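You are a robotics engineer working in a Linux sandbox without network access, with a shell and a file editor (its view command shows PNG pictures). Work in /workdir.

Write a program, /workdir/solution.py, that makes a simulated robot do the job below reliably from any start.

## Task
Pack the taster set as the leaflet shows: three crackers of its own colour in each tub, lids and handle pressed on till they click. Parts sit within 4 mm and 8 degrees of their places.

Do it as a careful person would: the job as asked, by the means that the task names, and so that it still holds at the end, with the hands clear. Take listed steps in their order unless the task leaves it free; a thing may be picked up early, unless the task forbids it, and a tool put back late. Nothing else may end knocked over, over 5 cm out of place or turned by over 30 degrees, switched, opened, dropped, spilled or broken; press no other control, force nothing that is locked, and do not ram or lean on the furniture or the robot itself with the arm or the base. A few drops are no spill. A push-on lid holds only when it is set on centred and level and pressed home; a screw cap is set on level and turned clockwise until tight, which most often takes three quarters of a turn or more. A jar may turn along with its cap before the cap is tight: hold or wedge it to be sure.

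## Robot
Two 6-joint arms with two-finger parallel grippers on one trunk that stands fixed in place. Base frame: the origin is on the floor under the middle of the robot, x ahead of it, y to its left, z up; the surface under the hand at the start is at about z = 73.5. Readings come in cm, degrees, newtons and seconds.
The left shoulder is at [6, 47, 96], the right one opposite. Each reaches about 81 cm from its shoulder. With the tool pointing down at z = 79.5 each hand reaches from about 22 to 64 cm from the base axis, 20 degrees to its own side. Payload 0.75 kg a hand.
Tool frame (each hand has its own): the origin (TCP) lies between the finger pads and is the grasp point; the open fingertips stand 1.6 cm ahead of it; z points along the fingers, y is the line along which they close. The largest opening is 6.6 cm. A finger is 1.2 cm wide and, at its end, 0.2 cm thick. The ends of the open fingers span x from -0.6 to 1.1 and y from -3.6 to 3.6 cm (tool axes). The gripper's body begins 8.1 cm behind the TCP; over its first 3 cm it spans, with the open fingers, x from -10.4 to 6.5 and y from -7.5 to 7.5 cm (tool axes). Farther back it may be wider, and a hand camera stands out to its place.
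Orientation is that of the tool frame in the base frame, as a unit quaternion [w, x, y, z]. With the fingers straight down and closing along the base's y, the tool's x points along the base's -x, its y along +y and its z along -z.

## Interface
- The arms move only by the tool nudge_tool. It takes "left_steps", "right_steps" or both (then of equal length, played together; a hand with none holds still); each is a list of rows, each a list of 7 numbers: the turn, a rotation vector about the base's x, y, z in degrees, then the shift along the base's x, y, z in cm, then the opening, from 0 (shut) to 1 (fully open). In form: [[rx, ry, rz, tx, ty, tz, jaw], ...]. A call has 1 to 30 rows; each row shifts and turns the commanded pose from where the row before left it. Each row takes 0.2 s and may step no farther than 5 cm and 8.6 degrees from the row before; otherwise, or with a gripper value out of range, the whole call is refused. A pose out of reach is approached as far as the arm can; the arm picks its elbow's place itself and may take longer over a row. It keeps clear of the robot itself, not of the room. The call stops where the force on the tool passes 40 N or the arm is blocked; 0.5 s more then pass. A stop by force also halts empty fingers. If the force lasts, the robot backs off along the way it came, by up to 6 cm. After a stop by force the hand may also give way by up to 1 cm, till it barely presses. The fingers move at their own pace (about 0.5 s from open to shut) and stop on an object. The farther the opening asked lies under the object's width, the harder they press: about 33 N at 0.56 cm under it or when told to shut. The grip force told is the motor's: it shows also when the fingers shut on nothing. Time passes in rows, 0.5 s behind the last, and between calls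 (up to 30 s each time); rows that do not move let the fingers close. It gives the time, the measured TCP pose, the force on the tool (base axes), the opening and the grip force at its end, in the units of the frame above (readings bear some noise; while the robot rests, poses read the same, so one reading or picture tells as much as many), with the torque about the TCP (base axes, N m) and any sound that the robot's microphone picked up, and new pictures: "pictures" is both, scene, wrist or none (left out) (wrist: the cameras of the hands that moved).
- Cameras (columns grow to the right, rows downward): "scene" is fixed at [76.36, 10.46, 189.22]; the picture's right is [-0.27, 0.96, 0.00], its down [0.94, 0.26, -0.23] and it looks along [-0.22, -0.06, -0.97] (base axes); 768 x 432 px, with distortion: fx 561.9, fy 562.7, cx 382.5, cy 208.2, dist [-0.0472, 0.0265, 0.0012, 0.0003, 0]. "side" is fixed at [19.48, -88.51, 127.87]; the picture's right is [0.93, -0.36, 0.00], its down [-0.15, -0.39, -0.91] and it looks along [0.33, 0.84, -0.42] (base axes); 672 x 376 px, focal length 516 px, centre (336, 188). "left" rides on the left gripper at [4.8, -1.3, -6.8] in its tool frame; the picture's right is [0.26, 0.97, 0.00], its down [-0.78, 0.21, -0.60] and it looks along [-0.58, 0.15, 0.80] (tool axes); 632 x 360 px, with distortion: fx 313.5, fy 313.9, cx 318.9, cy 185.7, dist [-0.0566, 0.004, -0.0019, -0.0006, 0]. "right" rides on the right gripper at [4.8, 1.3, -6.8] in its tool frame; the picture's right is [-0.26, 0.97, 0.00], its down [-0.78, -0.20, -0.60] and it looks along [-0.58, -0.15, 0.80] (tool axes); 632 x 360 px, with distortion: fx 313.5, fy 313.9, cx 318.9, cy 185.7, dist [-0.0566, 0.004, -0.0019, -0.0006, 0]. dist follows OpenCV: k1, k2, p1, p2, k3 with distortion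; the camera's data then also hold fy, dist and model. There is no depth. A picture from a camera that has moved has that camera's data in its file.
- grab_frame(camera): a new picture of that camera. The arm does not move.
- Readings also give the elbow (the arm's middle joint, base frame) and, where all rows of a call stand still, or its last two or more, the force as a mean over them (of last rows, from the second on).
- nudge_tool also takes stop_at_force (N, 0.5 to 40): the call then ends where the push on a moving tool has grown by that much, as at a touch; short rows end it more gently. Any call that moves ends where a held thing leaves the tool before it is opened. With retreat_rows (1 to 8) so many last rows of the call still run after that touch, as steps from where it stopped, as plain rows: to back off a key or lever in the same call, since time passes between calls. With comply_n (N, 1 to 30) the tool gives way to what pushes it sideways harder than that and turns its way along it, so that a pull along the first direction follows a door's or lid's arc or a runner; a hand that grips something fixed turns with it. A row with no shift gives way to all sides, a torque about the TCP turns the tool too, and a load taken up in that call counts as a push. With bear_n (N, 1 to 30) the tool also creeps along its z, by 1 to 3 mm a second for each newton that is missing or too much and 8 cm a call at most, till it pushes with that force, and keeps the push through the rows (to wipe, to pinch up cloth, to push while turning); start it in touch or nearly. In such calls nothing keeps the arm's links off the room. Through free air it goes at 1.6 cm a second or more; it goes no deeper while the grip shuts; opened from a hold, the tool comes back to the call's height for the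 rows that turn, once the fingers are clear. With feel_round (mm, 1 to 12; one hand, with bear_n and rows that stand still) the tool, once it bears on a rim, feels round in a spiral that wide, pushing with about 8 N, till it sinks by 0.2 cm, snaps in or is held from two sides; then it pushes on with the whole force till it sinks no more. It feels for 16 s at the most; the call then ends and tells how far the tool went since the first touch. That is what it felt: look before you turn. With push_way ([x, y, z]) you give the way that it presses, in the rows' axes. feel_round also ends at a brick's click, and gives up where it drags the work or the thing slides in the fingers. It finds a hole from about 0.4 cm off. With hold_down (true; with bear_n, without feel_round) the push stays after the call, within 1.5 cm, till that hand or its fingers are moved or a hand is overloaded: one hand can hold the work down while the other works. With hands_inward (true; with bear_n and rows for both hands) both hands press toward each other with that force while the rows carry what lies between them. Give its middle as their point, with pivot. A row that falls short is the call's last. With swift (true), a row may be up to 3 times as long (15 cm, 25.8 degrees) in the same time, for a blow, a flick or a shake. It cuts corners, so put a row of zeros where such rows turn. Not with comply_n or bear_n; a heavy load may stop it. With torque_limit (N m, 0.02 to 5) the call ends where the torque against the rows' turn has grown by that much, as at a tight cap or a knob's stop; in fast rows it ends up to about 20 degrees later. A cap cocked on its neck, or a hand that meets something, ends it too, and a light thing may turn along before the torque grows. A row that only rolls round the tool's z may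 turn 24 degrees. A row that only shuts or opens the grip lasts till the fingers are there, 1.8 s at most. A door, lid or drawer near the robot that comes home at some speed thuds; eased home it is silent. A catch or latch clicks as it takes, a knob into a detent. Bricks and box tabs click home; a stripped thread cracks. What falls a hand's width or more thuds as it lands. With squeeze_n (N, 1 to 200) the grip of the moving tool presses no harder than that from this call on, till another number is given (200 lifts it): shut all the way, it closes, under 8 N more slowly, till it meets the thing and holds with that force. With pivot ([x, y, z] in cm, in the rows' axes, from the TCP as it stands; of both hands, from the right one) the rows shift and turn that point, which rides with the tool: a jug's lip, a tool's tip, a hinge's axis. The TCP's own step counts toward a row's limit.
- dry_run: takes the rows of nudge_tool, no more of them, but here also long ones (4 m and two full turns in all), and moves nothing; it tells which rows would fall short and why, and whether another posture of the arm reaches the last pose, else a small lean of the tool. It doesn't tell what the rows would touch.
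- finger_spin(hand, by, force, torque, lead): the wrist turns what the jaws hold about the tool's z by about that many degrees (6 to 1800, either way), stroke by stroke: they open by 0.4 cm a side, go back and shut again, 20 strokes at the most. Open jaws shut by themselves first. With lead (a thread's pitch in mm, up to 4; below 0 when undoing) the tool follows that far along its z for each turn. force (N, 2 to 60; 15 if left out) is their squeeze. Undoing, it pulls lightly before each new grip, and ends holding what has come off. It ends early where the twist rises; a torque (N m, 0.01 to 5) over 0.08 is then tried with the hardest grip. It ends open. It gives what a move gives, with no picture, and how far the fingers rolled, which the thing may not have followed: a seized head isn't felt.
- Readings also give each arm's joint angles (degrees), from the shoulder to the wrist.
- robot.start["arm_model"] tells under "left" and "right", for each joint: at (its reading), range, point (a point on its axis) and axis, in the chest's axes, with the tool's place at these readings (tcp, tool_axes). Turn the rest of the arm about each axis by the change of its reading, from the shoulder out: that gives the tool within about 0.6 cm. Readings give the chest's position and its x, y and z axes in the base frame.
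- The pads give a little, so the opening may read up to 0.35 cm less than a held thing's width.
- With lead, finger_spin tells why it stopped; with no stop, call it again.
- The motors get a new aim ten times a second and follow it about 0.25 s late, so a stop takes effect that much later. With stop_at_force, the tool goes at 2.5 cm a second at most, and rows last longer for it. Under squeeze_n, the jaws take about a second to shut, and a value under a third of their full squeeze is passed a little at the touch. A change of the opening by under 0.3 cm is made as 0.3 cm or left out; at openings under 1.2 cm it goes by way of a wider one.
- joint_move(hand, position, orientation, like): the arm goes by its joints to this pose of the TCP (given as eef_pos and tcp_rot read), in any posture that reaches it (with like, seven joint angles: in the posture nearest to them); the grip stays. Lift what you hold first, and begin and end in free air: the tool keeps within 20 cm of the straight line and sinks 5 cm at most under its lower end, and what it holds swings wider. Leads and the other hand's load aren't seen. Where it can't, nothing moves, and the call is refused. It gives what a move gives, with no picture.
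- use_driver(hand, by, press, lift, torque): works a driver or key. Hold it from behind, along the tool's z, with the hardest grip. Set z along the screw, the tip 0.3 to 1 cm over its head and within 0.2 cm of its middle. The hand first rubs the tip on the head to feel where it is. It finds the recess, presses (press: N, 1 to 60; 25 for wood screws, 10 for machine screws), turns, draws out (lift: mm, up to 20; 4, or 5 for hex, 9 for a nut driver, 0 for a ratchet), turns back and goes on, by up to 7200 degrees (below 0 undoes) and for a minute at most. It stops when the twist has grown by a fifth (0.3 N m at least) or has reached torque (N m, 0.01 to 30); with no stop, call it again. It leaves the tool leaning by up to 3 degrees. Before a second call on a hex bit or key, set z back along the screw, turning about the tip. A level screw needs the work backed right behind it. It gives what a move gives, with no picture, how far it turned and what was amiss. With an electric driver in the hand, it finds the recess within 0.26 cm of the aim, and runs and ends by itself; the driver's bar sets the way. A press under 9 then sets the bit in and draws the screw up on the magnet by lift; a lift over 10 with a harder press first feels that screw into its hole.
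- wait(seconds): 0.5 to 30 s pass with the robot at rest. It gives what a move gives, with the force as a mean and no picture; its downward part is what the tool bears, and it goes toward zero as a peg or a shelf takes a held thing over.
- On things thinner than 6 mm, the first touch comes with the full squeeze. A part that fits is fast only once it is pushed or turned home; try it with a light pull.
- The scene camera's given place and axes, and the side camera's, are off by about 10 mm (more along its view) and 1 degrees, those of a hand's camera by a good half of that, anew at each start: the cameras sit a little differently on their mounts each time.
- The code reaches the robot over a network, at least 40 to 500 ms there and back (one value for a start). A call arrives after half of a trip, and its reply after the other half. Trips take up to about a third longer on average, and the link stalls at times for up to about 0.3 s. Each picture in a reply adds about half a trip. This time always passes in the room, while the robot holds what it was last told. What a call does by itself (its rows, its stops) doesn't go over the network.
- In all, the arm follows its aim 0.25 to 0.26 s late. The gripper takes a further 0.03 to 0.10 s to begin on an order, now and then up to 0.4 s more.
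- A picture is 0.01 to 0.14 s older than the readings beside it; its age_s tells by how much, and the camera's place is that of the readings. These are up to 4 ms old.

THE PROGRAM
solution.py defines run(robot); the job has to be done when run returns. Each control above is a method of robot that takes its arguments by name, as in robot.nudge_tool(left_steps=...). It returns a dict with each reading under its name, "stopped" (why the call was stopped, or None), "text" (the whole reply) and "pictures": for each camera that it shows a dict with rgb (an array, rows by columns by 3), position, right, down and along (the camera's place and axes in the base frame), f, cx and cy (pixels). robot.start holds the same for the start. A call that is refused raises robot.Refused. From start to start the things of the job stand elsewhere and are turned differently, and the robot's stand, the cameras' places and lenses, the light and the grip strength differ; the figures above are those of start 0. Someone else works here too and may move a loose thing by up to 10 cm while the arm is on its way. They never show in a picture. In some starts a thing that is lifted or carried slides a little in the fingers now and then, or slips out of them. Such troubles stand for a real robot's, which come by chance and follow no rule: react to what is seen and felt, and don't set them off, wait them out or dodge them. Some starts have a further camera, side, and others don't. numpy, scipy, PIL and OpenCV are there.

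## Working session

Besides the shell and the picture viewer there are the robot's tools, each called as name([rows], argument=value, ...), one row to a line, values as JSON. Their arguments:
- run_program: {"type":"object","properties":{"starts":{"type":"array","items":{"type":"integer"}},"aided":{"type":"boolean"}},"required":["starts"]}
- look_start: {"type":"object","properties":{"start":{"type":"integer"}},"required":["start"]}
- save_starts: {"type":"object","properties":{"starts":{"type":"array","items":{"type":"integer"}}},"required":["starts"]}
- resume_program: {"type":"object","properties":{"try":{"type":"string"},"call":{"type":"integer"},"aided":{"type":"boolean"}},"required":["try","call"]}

Start 0 reads:
clock: 0.0
left_eef_pos: [45.45, 30.02, 99.73]
left_tcp_rot: [-0.007, 0.001, 1.0, 0.002]
left_force: [0.0, 1.3, 0.5]
left_wrist_torque: [0.03, -0.01, 0.02]
left_gripper_width: 6.6
left_grasp_force: 0.0
left_joint angles: [23.3, 15.0, 0.0, 82.2, 0.1, 83.7, 23.1]
left_elbow: [18.4, 41.71, 123.4]
right_eef_pos: [34.29, -7.99, 99.11]
right_tcp_rot: [-0.005, -0.003, 1.0, -0.007]
right_force: [0.3, 0.3, -0.6]
right_wrist_torque: [0.06, -0.01, 0.04]
right_gripper_width: 6.6
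right_grasp_force: 0.1
right_joint angles: [54.0, 26.1, 0.0, 66.3, 0.0, 88.6, 53.7]
right_elbow: [16.9, -31.99, 120.29]
chest position: [-0.01, -0.0, 96.0]
chest axes: [[1.0, 0.0004, 0.0], [-0.0004, 1.0, 0.0], [0.0, 0.0, 1.0]]
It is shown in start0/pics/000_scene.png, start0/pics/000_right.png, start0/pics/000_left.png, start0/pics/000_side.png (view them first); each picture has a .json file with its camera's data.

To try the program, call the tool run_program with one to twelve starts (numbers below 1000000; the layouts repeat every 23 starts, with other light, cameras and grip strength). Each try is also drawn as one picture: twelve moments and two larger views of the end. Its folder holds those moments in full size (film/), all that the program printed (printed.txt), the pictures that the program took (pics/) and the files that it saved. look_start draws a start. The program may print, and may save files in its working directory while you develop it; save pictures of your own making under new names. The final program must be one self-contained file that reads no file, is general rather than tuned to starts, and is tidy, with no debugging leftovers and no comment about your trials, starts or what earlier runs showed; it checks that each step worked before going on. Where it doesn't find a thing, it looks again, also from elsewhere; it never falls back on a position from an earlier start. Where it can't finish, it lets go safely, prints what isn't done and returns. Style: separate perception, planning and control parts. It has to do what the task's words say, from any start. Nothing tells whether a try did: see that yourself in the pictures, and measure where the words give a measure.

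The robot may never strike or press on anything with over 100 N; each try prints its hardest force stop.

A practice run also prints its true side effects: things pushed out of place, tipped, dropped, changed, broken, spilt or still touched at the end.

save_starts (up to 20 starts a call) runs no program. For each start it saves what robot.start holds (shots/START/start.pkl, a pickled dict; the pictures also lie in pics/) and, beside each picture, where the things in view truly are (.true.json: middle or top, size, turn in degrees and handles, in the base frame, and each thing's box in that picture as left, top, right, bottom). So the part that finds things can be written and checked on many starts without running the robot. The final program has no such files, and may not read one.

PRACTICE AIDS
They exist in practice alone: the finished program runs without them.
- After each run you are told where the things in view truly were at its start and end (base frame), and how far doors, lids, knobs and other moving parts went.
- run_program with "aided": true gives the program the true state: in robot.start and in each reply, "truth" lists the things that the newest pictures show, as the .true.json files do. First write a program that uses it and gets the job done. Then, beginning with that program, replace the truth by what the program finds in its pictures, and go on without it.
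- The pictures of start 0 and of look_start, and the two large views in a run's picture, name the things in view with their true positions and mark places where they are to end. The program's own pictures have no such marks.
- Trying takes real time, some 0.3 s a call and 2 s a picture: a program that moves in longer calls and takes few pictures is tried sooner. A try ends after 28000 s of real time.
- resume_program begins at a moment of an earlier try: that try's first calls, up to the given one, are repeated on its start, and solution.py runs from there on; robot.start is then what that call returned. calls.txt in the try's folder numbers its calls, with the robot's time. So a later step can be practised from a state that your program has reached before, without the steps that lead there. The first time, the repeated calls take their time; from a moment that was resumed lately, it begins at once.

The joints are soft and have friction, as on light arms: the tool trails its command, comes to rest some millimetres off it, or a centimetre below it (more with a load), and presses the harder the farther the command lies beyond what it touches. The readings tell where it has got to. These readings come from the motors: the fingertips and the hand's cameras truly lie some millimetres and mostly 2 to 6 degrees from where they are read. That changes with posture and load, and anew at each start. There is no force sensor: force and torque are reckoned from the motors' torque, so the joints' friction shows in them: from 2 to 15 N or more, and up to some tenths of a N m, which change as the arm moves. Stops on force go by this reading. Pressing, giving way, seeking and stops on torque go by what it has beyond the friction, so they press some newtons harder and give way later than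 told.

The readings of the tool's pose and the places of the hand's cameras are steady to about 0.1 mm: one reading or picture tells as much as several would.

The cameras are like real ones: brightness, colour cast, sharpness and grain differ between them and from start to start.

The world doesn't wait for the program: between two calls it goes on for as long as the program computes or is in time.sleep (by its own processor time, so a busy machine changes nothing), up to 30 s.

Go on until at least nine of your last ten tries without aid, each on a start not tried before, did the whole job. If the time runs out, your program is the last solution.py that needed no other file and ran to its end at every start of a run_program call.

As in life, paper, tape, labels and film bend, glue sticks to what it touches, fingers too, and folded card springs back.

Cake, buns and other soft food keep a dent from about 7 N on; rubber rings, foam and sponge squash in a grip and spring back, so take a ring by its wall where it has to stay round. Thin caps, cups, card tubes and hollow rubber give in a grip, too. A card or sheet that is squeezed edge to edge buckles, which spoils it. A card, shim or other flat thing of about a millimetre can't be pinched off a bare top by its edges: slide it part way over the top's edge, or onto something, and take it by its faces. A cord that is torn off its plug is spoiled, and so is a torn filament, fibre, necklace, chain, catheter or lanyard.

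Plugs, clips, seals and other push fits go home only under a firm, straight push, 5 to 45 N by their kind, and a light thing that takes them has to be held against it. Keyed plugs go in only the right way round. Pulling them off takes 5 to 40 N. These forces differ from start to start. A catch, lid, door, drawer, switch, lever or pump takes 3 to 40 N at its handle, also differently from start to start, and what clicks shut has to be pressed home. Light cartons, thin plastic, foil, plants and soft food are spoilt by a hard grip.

```bash
cd /workdir; ls -laR . | head -50; cat start0/pics/*.json; nproc; free -g; python3 --version; pip list 2>/dev/null
```

```text
.:
total 16
drwxr-xr-x  4 agent agent 4096 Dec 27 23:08 .
drwxr-xr-x 22 root  root  4096 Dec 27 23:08 ..
drwxr-xr-x  2 agent agent 4096 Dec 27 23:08 pics
drwxr-xr-x  3 agent agent 4096 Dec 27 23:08 start0

./pics:
total 8
drwxr-xr-x 2 agent agent 4096 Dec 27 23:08 .
drwxr-xr-x 4 agent agent 4096 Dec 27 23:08 ..

./start0:
total 12
drwxr-xr-x 3 agent agent 4096 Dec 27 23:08 .
drwxr-xr-x 4 agent agent 4096 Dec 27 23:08 ..
drwxr-xr-x 2 agent agent 4096 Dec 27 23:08 pics

./start0/pics:
total 1440
drwxr-xr-x 2 agent agent   4096 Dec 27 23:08 .
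drwxr-xr-x 3 agent agent   4096 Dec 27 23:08 ..
-rw-r--r-- 1 agent agent    274 Jan  1  1970 000_left.json
-rw-r--r-- 1 agent agent 315584 Jan  1  1970 000_left.png
-rw-r--r-- 1 agent agent    276 Jan  1  1970 000_right.json
-rw-r--r-- 1 agent agent 276564 Jan  1  1970 000_right.png
-rw-r--r-- 1 agent agent    273 Jan  1  1970 000_scene.json
-rw-r--r-- 1 agent agent 528926 Jan  1  1970 000_scene.png
-rw-r--r-- 1 agent agent    196 Jan  1  1970 000_side.json
-rw-r--r-- 1 agent agent 317841 Jan  1  1970 000_side.png
{"position": [40.78, 28.73, 106.51], "right": [-0.2545, 0.967, 0.0073], "down": [0.7853, 0.2022, 0.5852], "along": [0.5644, 0.1546, -0.8108], "f": 313.5, "cx": 318.9, "cy": 185.7, "fy": 313.9, "dist": [-0.0566, 0.004, -0.0019, -0.0006, 0], "model": "radial", "age_s": 0.079}{"position": [29.61, -6.68, 105.86], "right": [0.2506, 0.9679, -0.0173], "down": [0.7832, -0.1923, 0.5912], "along": [0.569, -0.1618, -0.8063], "f": 313.5, "cx": 318.9, "cy": 185.7, "fy": 313.9, "dist": [-0.0566, 0.004, -0.0019, -0.0006, 0], "model": "radial", "age_s": 0.079}{"position": [76.36, 10.46, 189.22], "right": [-0.2679, 0.9634, 0.0], "down": [0.9373, 0.2606, -0.2313], "along": [-0.2228, -0.062, -0.9729], "f": 561.9, "cx": 382.5, "cy": 208.2, "fy": 562.7, "dist": [-0.0472, 0.0265, 0.0012, 0.0003, 0], "model": "radial", "age_s": 0.105}{"position": [19.48, -88.51, 127.87], "right": [0.9316, -0.3634, 0.0], "down": [-0.1538, -0.3943, -0.906], "along": [0.3292, 0.8441, -0.4233], "f": 516.5, "cx": 336.0, "cy": 188.0, "age_s": 0.083}2
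               total        used        free      shared  buff/cache   available
Mem:               3           0           3           0           0           3
Swap:              0           0           0
Python 3.13.15
```

View /workdir/start0/pics/000_scene.png

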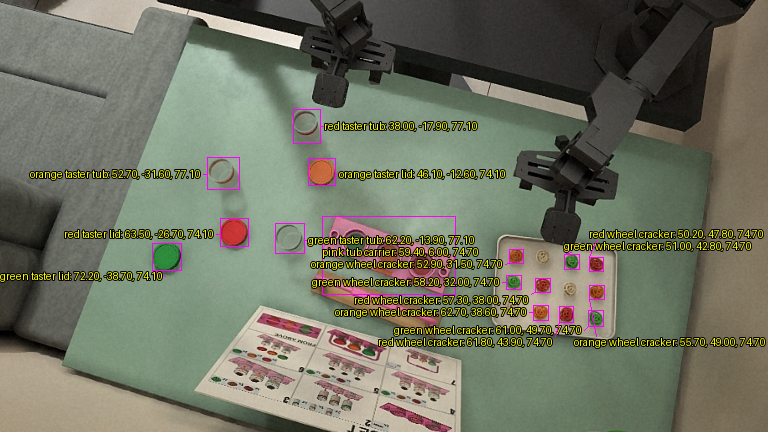

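View /workdir/start0/pics/000_right.png

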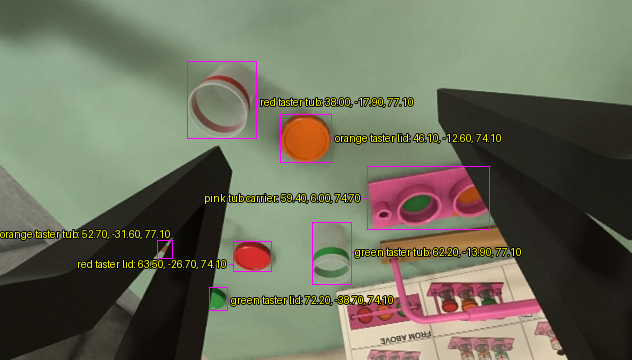

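View /workdir/start0/pics/000_left.png

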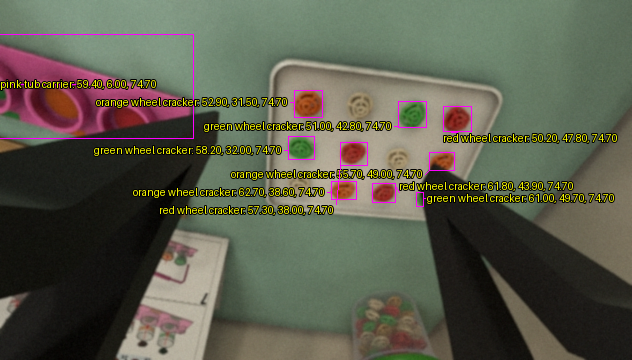

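View /workdir/start0/pics/000_side.png

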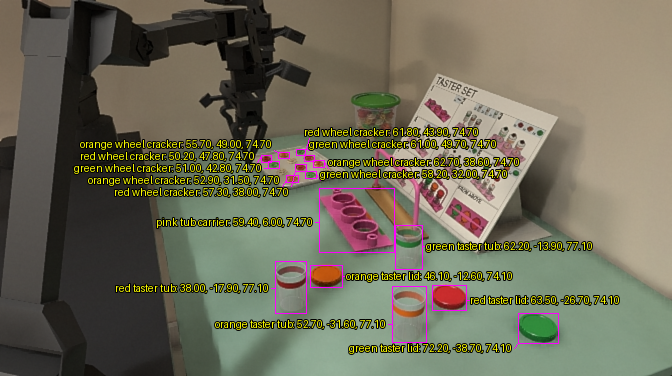

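save_starts(starts=[0,1,2,3,4,5,6,7,8,9,10,11])

```text
shots/0: start.pkl, pics/000_scene.true.json, pics/000_right.true.json, pics/000_left.true.json, pics/000_side.true.json
shots/1: start.pkl, pics/000_scene.true.json, pics/000_right.true.json, pics/000_left.true.json, pics/000_side.true.json
shots/2: start.pkl, pics/000_scene.true.json, pics/000_right.true.json, pics/000_left.true.json, pics/000_side.true.json
shots/3: start.pkl, pics/000_scene.true.json, pics/000_right.true.json, pics/000_left.true.json, pics/000_side.true.json
shots/4: start.pkl, pics/000_scene.true.json, pics/000_right.true.json, pics/000_left.true.json, pics/000_side.true.json
shots/5: start.pkl, pics/000_scene.true.json, pics/000_right.true.json, pics/000_left.true.json, pics/000_side.true.json
shots/6: start.pkl, pics/000_scene.true.json, pics/000_right.true.json, pics/000_left.true.json, pics/000_side.true.json
shots/7: start.pkl, pics/000_scene.true.json, pics/000_right.true.json, pics/000_left.true.json, pics/000_side.true.json
shots/8: start.pkl, pics/000_scene.true.json, pics/000_right.true.json, pics/000_left.true.json, pics/000_side.true.json
shots/9: start.pkl, pics/000_scene.true.json, pics/000_right.true.json, pics/000_left.true.json, pics/000_side.true.json
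shots/10: start.pkl, pics/000_scene.true.json, pics/000_right.true.json, pics/000_left.true.json, pics/000_side.true.json
shots/11: start.pkl, pics/000_scene.true.json, pics/000_right.true.json, pics/000_left.true.json, pics/000_side.true.json
```

```bash
cd /workdir; ls shots/0 shots/0/pics; cat shots/0/pics/000_scene.true.json; echo; cat shots/0/pics/000_side.true.json; python3 -c "
import pickle
s=pickle.load(open('shots/0/start.pkl','rb'))
for k,v in s.items():
    if k!='pictures': print(k,':',v)
for k,v in s['pictures'].items():
    print(k,{a:(b if a!='rgb' else b.shape) for a,b in v.items()})
import cv2,scipy,numpy,PIL
print(cv2.__version__,scipy.__version__,numpy.__version__,PIL.__version__)
"
```

```text
shots/0:
pics
start.pkl

shots/0/pics:
000_left.json
000_left.png
000_left.true.json
000_right.json
000_right.png
000_right.true.json
000_scene.json
000_scene.png
000_scene.true.json
000_side.json
000_side.png
000_side.true.json
{"time_s": 0.0, "things": [{"name": "pink tub carrier", "centre": [59.4, 6.0, 74.7], "size": [26.4, 8.4, 2.5], "yaw": 86.0, "tilt": 0, "foot_top_z": [73.5, 76.0], "box": [322, 216, 455, 294]}, {"name": "green taster tub", "centre": [62.2, -13.9, 77.1], "size": [5.1, 5.1, 7.2], "yaw": 137.0, "tilt": 0, "foot_top_z": [73.5, 80.7], "box": [275, 223, 304, 253]}, {"name": "green wheel cracker", "centre": [51.0, 42.8, 74.7], "size": [3.0, 3.0, 1.6], "yaw": -126.0, "tilt": 0, "foot_top_z": [73.9, 75.5], "box": [564, 254, 579, 269]}, {"name": "green wheel cracker", "centre": [58.2, 32.0, 74.7], "size": [3.0, 3.0, 1.6], "yaw": 147.0, "tilt": 0, "foot_top_z": [73.9, 75.5], "box": [506, 275, 521, 289]}, {"name": "green wheel cracker", "centre": [61.0, 49.7, 74.7], "size": [3.0, 3.0, 1.6], "yaw": -81.0, "tilt": 0, "foot_top_z": [73.9, 75.5], "box":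 [588, 310, 603, 326]}, {"name": "orange taster tub", "centre": [52.7, -31.6, 77.1], "size": [5.1, 5.1, 7.2], "yaw": 73.0, "tilt": 0, "foot_top_z": [73.5, 80.7], "box": [207, 157, 239, 189]}, {"name": "orange wheel cracker", "centre": [52.9, 31.5, 74.7], "size": [3.0, 3.0, 1.6], "yaw": -90.0, "tilt": 0, "foot_top_z": [73.9, 75.5], "box": [509, 249, 523, 263]}, {"name": "orange wheel cracker", "centre": [55.7, 49.0, 74.7], "size": [3.0, 3.0, 1.6], "yaw": 93.0, "tilt": 0, "foot_top_z": [73.9, 75.5], "box": [589, 285, 604, 299]}, {"name": "orange wheel cracker", "centre": [62.7, 38.6, 74.7], "size": [3.0, 3.0, 1.6], "yaw": 77.0, "tilt": 0, "foot_top_z": [73.9, 75.5], "box": [533, 305, 548, 320]}, {"name": "red taster tub", "centre": [38.0, -17.9, 77.1], "size": [5.1, 5.1, 7.2], "yaw": 106.0, "tilt": 0, "foot_top_z": [73.5, 80.7], "box": [293, 109, 320, 143]}, {"name": "red wheel cracker", "centre": [50.2, 47.8, 74.7], "size": [3.0, 3.0, 1.6], "yaw": 90.0, "tilt": 0, "foot_top_z": [73.9, 75.5], "box": [589, 257, 603, 271]}, {"name": "red wheel cracker", "centre": [57.3, 38.0, 74.7], "size": [3.0, 3.0, 1.6], "yaw": -8.0, "tilt": 0, "foot_top_z": [73.9, 75.5], "box": [535, 278, 550, 292]}, {"name": "red wheel cracker", "centre": [61.8, 43.9, 74.7], "size": [3.0, 3.0, 1.6], "yaw": 179.0, "tilt": 0, "foot_top_z": [73.9, 75.5], "box": [559, 306, 573, 322]}, {"name": "green taster lid", "centre": [72.2, -38.7, 74.1], "size": [5.8, 5.8, 1.2], "yaw": -146.0, "tilt": 0, "foot_top_z": [73.5, 74.6], "box": [152, 243, 181, 270]}, {"name": "orange taster lid", "centre": [46.1, -12.6, 74.1], "size": [5.8, 5.8, 1.2], "yaw": -84.0, "tilt": 0, "foot_top_z": [73.5, 74.6], "box": [308, 158, 335, 185]}, {"name": "red taster lid", "centre": [63.5, -26.7, 74.1], "size": [5.8, 5.8, 1.2], "yaw": 80.0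, "tilt": 0, "foot_top_z": [73.5, 74.6], "box": [220, 218, 248, 246]}]}
{"time_s": 0.0, "things": [{"name": "pink tub carrier", "centre": [59.4, 6.0, 74.7], "size": [26.4, 8.4, 2.5], "yaw": 86.0, "tilt": 0, "foot_top_z": [73.5, 76.0], "box": [319, 188, 394, 252]}, {"name": "green taster tub", "centre": [62.2, -13.9, 77.1], "size": [5.1, 5.1, 7.2], "yaw": 137.0, "tilt": 0, "foot_top_z": [73.5, 80.7], "box": [395, 225, 422, 269]}, {"name": "green wheel cracker", "centre": [51.0, 42.8, 74.7], "size": [3.0, 3.0, 1.6], "yaw": -126.0, "tilt": 0, "foot_top_z": [73.9, 75.5], "box": [268, 161, 279, 168]}, {"name": "green wheel cracker", "centre": [58.2, 32.0, 74.7], "size": [3.0, 3.0, 1.6], "yaw": 147.0, "tilt": 0, "foot_top_z": [73.9, 75.5], "box": [305, 171, 316, 178]}, {"name": "green wheel cracker", "centre": [61.0, 49.7, 74.7], "size": [3.0, 3.0, 1.6], "yaw": -81.0, "tilt": 0, "foot_top_z": [73.9, 75.5], "box": [296, 149, 305, 155]}, {"name": "orange taster tub", "centre": [52.7, -31.6, 77.1], "size": [5.1, 5.1, 7.2], "yaw": 73.0, "tilt": 0, "foot_top_z": [73.5, 80.7], "box": [392, 286, 426, 342]}, {"name": "orange wheel cracker", "centre": [52.9, 31.5, 74.7], "size": [3.0, 3.0, 1.6], "yaw": -90.0, "tilt": 0, "foot_top_z": [73.9, 75.5], "box": [286, 175, 298, 182]}, {"name": "orange wheel cracker", "centre": [55.7, 49.0, 74.7], "size": [3.0, 3.0, 1.6], "yaw": 93.0, "tilt": 0, "foot_top_z": [73.9, 75.5], "box": [278, 152, 289, 158]}, {"name": "orange wheel cracker", "centre": [62.7, 38.6, 74.7], "size": [3.0, 3.0, 1.6], "yaw": 77.0, "tilt": 0, "foot_top_z": [73.9, 75.5], "box": [313, 160, 324, 167]}, {"name": "red taster tub", "centre": [38.0, -17.9, 77.1], "size": [5.1, 5.1, 7.2], "yaw": 106.0, "tilt": 0, "foot_top_z": [73.5, 80.7], "box": [275, 261, 306, 313]}, {"name": "red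 wheel cracker", "centre": [50.2, 47.8, 74.7], "size": [3.0, 3.0, 1.6], "yaw": 90.0, "tilt": 0, "foot_top_z": [73.9, 75.5], "box": [261, 155, 271, 162]}, {"name": "red wheel cracker", "centre": [57.3, 38.0, 74.7], "size": [3.0, 3.0, 1.6], "yaw": -8.0, "tilt": 0, "foot_top_z": [73.9, 75.5], "box": [295, 164, 306, 171]}, {"name": "red wheel cracker", "centre": [61.8, 43.9, 74.7], "size": [3.0, 3.0, 1.6], "yaw": 179.0, "tilt": 0, "foot_top_z": [73.9, 75.5], "box": [304, 155, 314, 161]}, {"name": "green taster lid", "centre": [72.2, -38.7, 74.1], "size": [5.8, 5.8, 1.2], "yaw": -146.0, "tilt": 0, "foot_top_z": [73.5, 74.6], "box": [518, 313, 558, 343]}, {"name": "orange taster lid", "centre": [46.1, -12.6, 74.1], "size": [5.8, 5.8, 1.2], "yaw": -84.0, "tilt": 0, "foot_top_z": [73.5, 74.6], "box": [310, 265, 342, 287]}, {"name": "red taster lid", "centre": [63.5, -26.7, 74.1], "size": [5.8, 5.8, 1.2], "yaw": 80.0, "tilt": 0, "foot_top_z": [73.5, 74.6], "box": [432, 285, 466, 310]}]}stopped : None
text : clock: 0.0
left_eef_pos: [45.45, 30.02, 99.73]
left_tcp_rot: [-0.007, 0.001, 1.0, 0.002]
left_force: [0.0, 1.3, 0.5]
left_wrist_torque: [0.03, -0.01, 0.02]
left_gripper_width: 6.6
left_grasp_force: 0.0
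left_joint angles: [23.3, 15.0, 0.0, 82.2, 0.1, 83.7, 23.1]
left_elbow: [18.4, 41.71, 123.4]
right_eef_pos: [34.29, -7.99, 99.11]
right_tcp_rot: [-0.005, -0.003, 1.0, -0.007]
right_force: [0.3, 0.3, -0.6]
right_wrist_torque: [0.06, -0.01, 0.04]
right_gripper_width: 6.6
right_grasp_force: 0.1
right_joint angles: [54.0, 26.1, 0.0, 66.3, 0.0, 88.6, 53.7]
right_elbow: [16.9, -31.99, 120.29]
chest position: [-0.01, -0.0, 96.0]
chest axes: [[1.0, 0.0004, 0.0], [-0.0004, 1.0, 0.0], [0.0, 0.0, 1.0]]
clock : 0.0
left_eef_pos : [45.45, 30.02, 99.73]
left_tcp_rot : [-0.007, 0.001, 1.0, 0.002]
left_force : [0.0, 1.3, 0.5]
left_wrist_torque : [0.03, -0.01, 0.02]
left_gripper_width : 6.6
left_grasp_force : 0.0
left_joint angles : [23.3, 15.0, 0.0, 82.2, 0.1, 83.7, 23.1]
left_elbow : [18.4, 41.71, 123.4]
right_eef_pos : [34.29, -7.99, 99.11]
right_tcp_rot : [-0.005, -0.003, 1.0, -0.007]
right_force : [0.3, 0.3, -0.6]
right_wrist_torque : [0.06, -0.01, 0.04]
right_gripper_width : 6.6
right_grasp_force : 0.1
right_joint angles : [54.0, 26.1, 0.0, 66.3, 0.0, 88.6, 53.7]
right_elbow : [16.9, -31.99, 120.29]
chest position : [-0.01, -0.0, 96.0]
chest axes : [[1.0, 0.0004, 0.0], [-0.0004, 1.0, 0.0], [0.0, 0.0, 1.0]]
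arm_model : {'left': {'at': [23.26, 14.98, 0.0, 82.21, 0.13, 83.7, 23.12], 'range': [[-175.0, 175.0], [-104.0, 70.0], [0.0, 0.0], [2.0, 178.0], [-175.0, 175.0], [-105.0, 126.0], [-175.0, 175.0]], 'point': [[6.0, 47.0, -4.81], [6.0, 47.0, 0.0], [6.0, 47.0, 0.0], [18.41, 41.67, 27.44], [36.64, 33.83, 24.94], [45.75, 29.91, 23.69], [45.6, 29.96, 13.21]], 'axis': [[0.0, 0.0, -1.0], [0.3949, 0.9187, 0.0], [0.0, 0.0, 0.0], [0.3949, 0.9187, 0.0], [-0.9115, 0.3918, 0.1252], [0.3946, 0.9188, -0.0022], [0.0152, -0.0041, 0.9999]], 'slides': [False, False, False, False, False, False, False], 'tcp': [45.46, 29.99, 3.71], 'tool_axes': [[-0.9999, 0.0014, 0.0144], [0.0014, 1.0, 0.0041], [-0.0144, 0.0041, -0.9999]]}, 'right': {'at': [54.05, 26.08, 0.0, 66.32, 0.0, 88.63, 53.7], 'range': [[-175.0, 175.0], [-104.0, 70.0], [0.0, 0.0], [2.0, 178.0], [-175.0, 175.0], [-105.0, 126.0], [-175.0, 175.0]], 'point': [[6.0, -47.0, -4.8], [6.0, -47.0, 0.0], [6.0, -47.0, 0.0], [16.88, -31.99, 24.33], [28.62, -15.82, 23.49], [34.48, -7.73, 23.07], [34.37, -7.88, 12.6]], 'axis': [[0.0, 0.0, 1.0], [-0.8095, 0.5871, 0.0], [0.0, 0.0, 0.0], [-0.8095, 0.5871, 0.0], [0.5866, 0.8088, -0.0419], [-0.8095, 0.5871, 0.0], [-0.0106, -0.0146, -0.9998]], 'slides': [False, False, False, False, False, False, False], 'tcp': [34.28, -8.02, 3.1], 'tool_axes': [[-0.9999, -0.0053, 0.0099], [-0.0054, 0.9999, -0.0146], [-0.0098, -0.0146, -0.9998]]}}
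scene {'position': array([ 76.36,  10.46, 189.22]), 'right': array([-0.2679,  0.9634,  0.    ]), 'down': array([ 0.9373,  0.2606, -0.2313]), 'along': array([-0.2228, -0.062 , -0.9729]), 'f': 561.9, 'cx': 382.5, 'cy': 208.2, 'fy': 562.7, 'dist': array([-0.0472,  0.0265,  0.0012,  0.0003,  0.    ]), 'model': 'radial', 'age_s': 0.105, 'rgb': (432, 768, 3)}
right {'position': array([ 29.61,  -6.68, 105.86]), 'right': array([ 0.2506,  0.9679, -0.0173]), 'down': array([ 0.7832, -0.1923,  0.5912]), 'along': array([ 0.569 , -0.1618, -0.8063]), 'f': 313.5, 'cx': 318.9, 'cy': 185.7, 'fy': 313.9, 'dist': array([-0.0566,  0.004 , -0.0019, -0.0006,  0.    ]), 'model': 'radial', 'age_s': 0.079, 'rgb': (360, 632, 3)}
left {'position': array([ 40.78,  28.73, 106.51]), 'right': array([-0.2545,  0.967 ,  0.0073]), 'down': array([0.7853, 0.2022, 0.5852]), 'along': array([ 0.5644,  0.1546, -0.8108]), 'f': 313.5, 'cx': 318.9, 'cy': 185.7, 'fy': 313.9, 'dist': array([-0.0566,  0.004 , -0.0019, -0.0006,  0.    ]), 'model': 'radial', 'age_s': 0.079, 'rgb': (360, 632, 3)}
side {'position': array([ 19.48, -88.51, 127.87]), 'right': array([ 0.9316, -0.3634,  0.    ]), 'down': array([-0.1538, -0.3943, -0.906 ]), 'along': array([ 0.3292,  0.8441, -0.4233]), 'f': 516.5, 'cx': 336.0, 'cy': 188.0, 'age_s': 0.083, 'rgb': (376, 672, 3)}
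4.12.0 1.16.1 2.3.5 12.3.0
```

save_starts(starts=[12,13,14,15,16,17,18,19,20,21,22])

```text
shots/12: start.pkl, pics/000_scene.true.json, pics/000_right.true.json, pics/000_left.true.json, pics/000_side.true.json
shots/13: start.pkl, pics/000_scene.true.json, pics/000_right.true.json, pics/000_left.true.json, pics/000_side.true.json
shots/14: start.pkl, pics/000_scene.true.json, pics/000_right.true.json, pics/000_left.true.json, pics/000_side.true.json
shots/15: start.pkl, pics/000_scene.true.json, pics/000_right.true.json, pics/000_left.true.json, pics/000_side.true.json
shots/16: start.pkl, pics/000_scene.true.json, pics/000_right.true.json, pics/000_left.true.json, pics/000_side.true.json
shots/17: start.pkl, pics/000_scene.true.json, pics/000_right.true.json, pics/000_left.true.json, pics/000_side.true.json
shots/18: start.pkl, pics/000_scene.true.json, pics/000_right.true.json, pics/000_left.true.json, pics/000_side.true.json
shots/19: start.pkl, pics/000_scene.true.json, pics/000_right.true.json, pics/000_left.true.json, pics/000_side.true.json
shots/20: start.pkl, pics/000_scene.true.json, pics/000_right.true.json, pics/000_left.true.json, pics/000_side.true.json
shots/21: start.pkl, pics/000_scene.true.json, pics/000_right.true.json, pics/000_left.true.json, pics/000_side.true.json
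shots/22: start.pkl, pics/000_scene.true.json, pics/000_right.true.json, pics/000_left.true.json, pics/000_side.true.json
```

```bash
cd /workdir; mkdir -p dev v; cat > dev/mont.py <<'EOF'
import cv2,numpy as np,sys
def mont(ims,cols,out=None,scale=1,labels=None):
    ims=[cv2.imread(i) if isinstance(i,str) else i for i in ims]
    ims=[cv2.resize(i,None,fx=scale,fy=scale,interpolation=cv2.INTER_CUBIC if scale>1 else cv2.INTER_AREA) if scale!=1 else i.copy() for i in ims]
    h=max(i.shape[0] for i in ims);w=max(i.shape[1] for i in ims)
    rows=(len(ims)+cols-1)//cols
    M=np.zeros((rows*h,cols*w,3),np.uint8)
    for k,i in enumerate(ims):
        if labels: cv2.putText(i,str(labels[k]),(3,14),0,0.5,(0,255,255),1,cv2.LINE_AA)
        M[k//cols*h:k//cols*h+i.shape[0],k%cols*w:k%cols*w+i.shape[1]]=i
    if out: cv2.imwrite(out,M)
    return M
if __name__=='__main__':
    out,cols,scale=sys.argv[1],int(sys.argv[2]),float(sys.argv[3])
    fs=sys.argv[4:]
    mont(fs,cols,out,scale,['/'.join(f.split('/')[-3:]).replace('/pics','') for f in fs])
EOF
python3 dev/mont.py v/a.png 2 1 shots/{0,1,2,3,4,5}/pics/000_scene.png
python3 dev/mont.py v/b.png 1 2.5 shots/0/pics/000_side.png
python3 dev/mont.py v/c.png 1 2.5 shots/0/pics/000_scene.png
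ls shots/*/pics/*side.png | wc -l
```

```text
23
```

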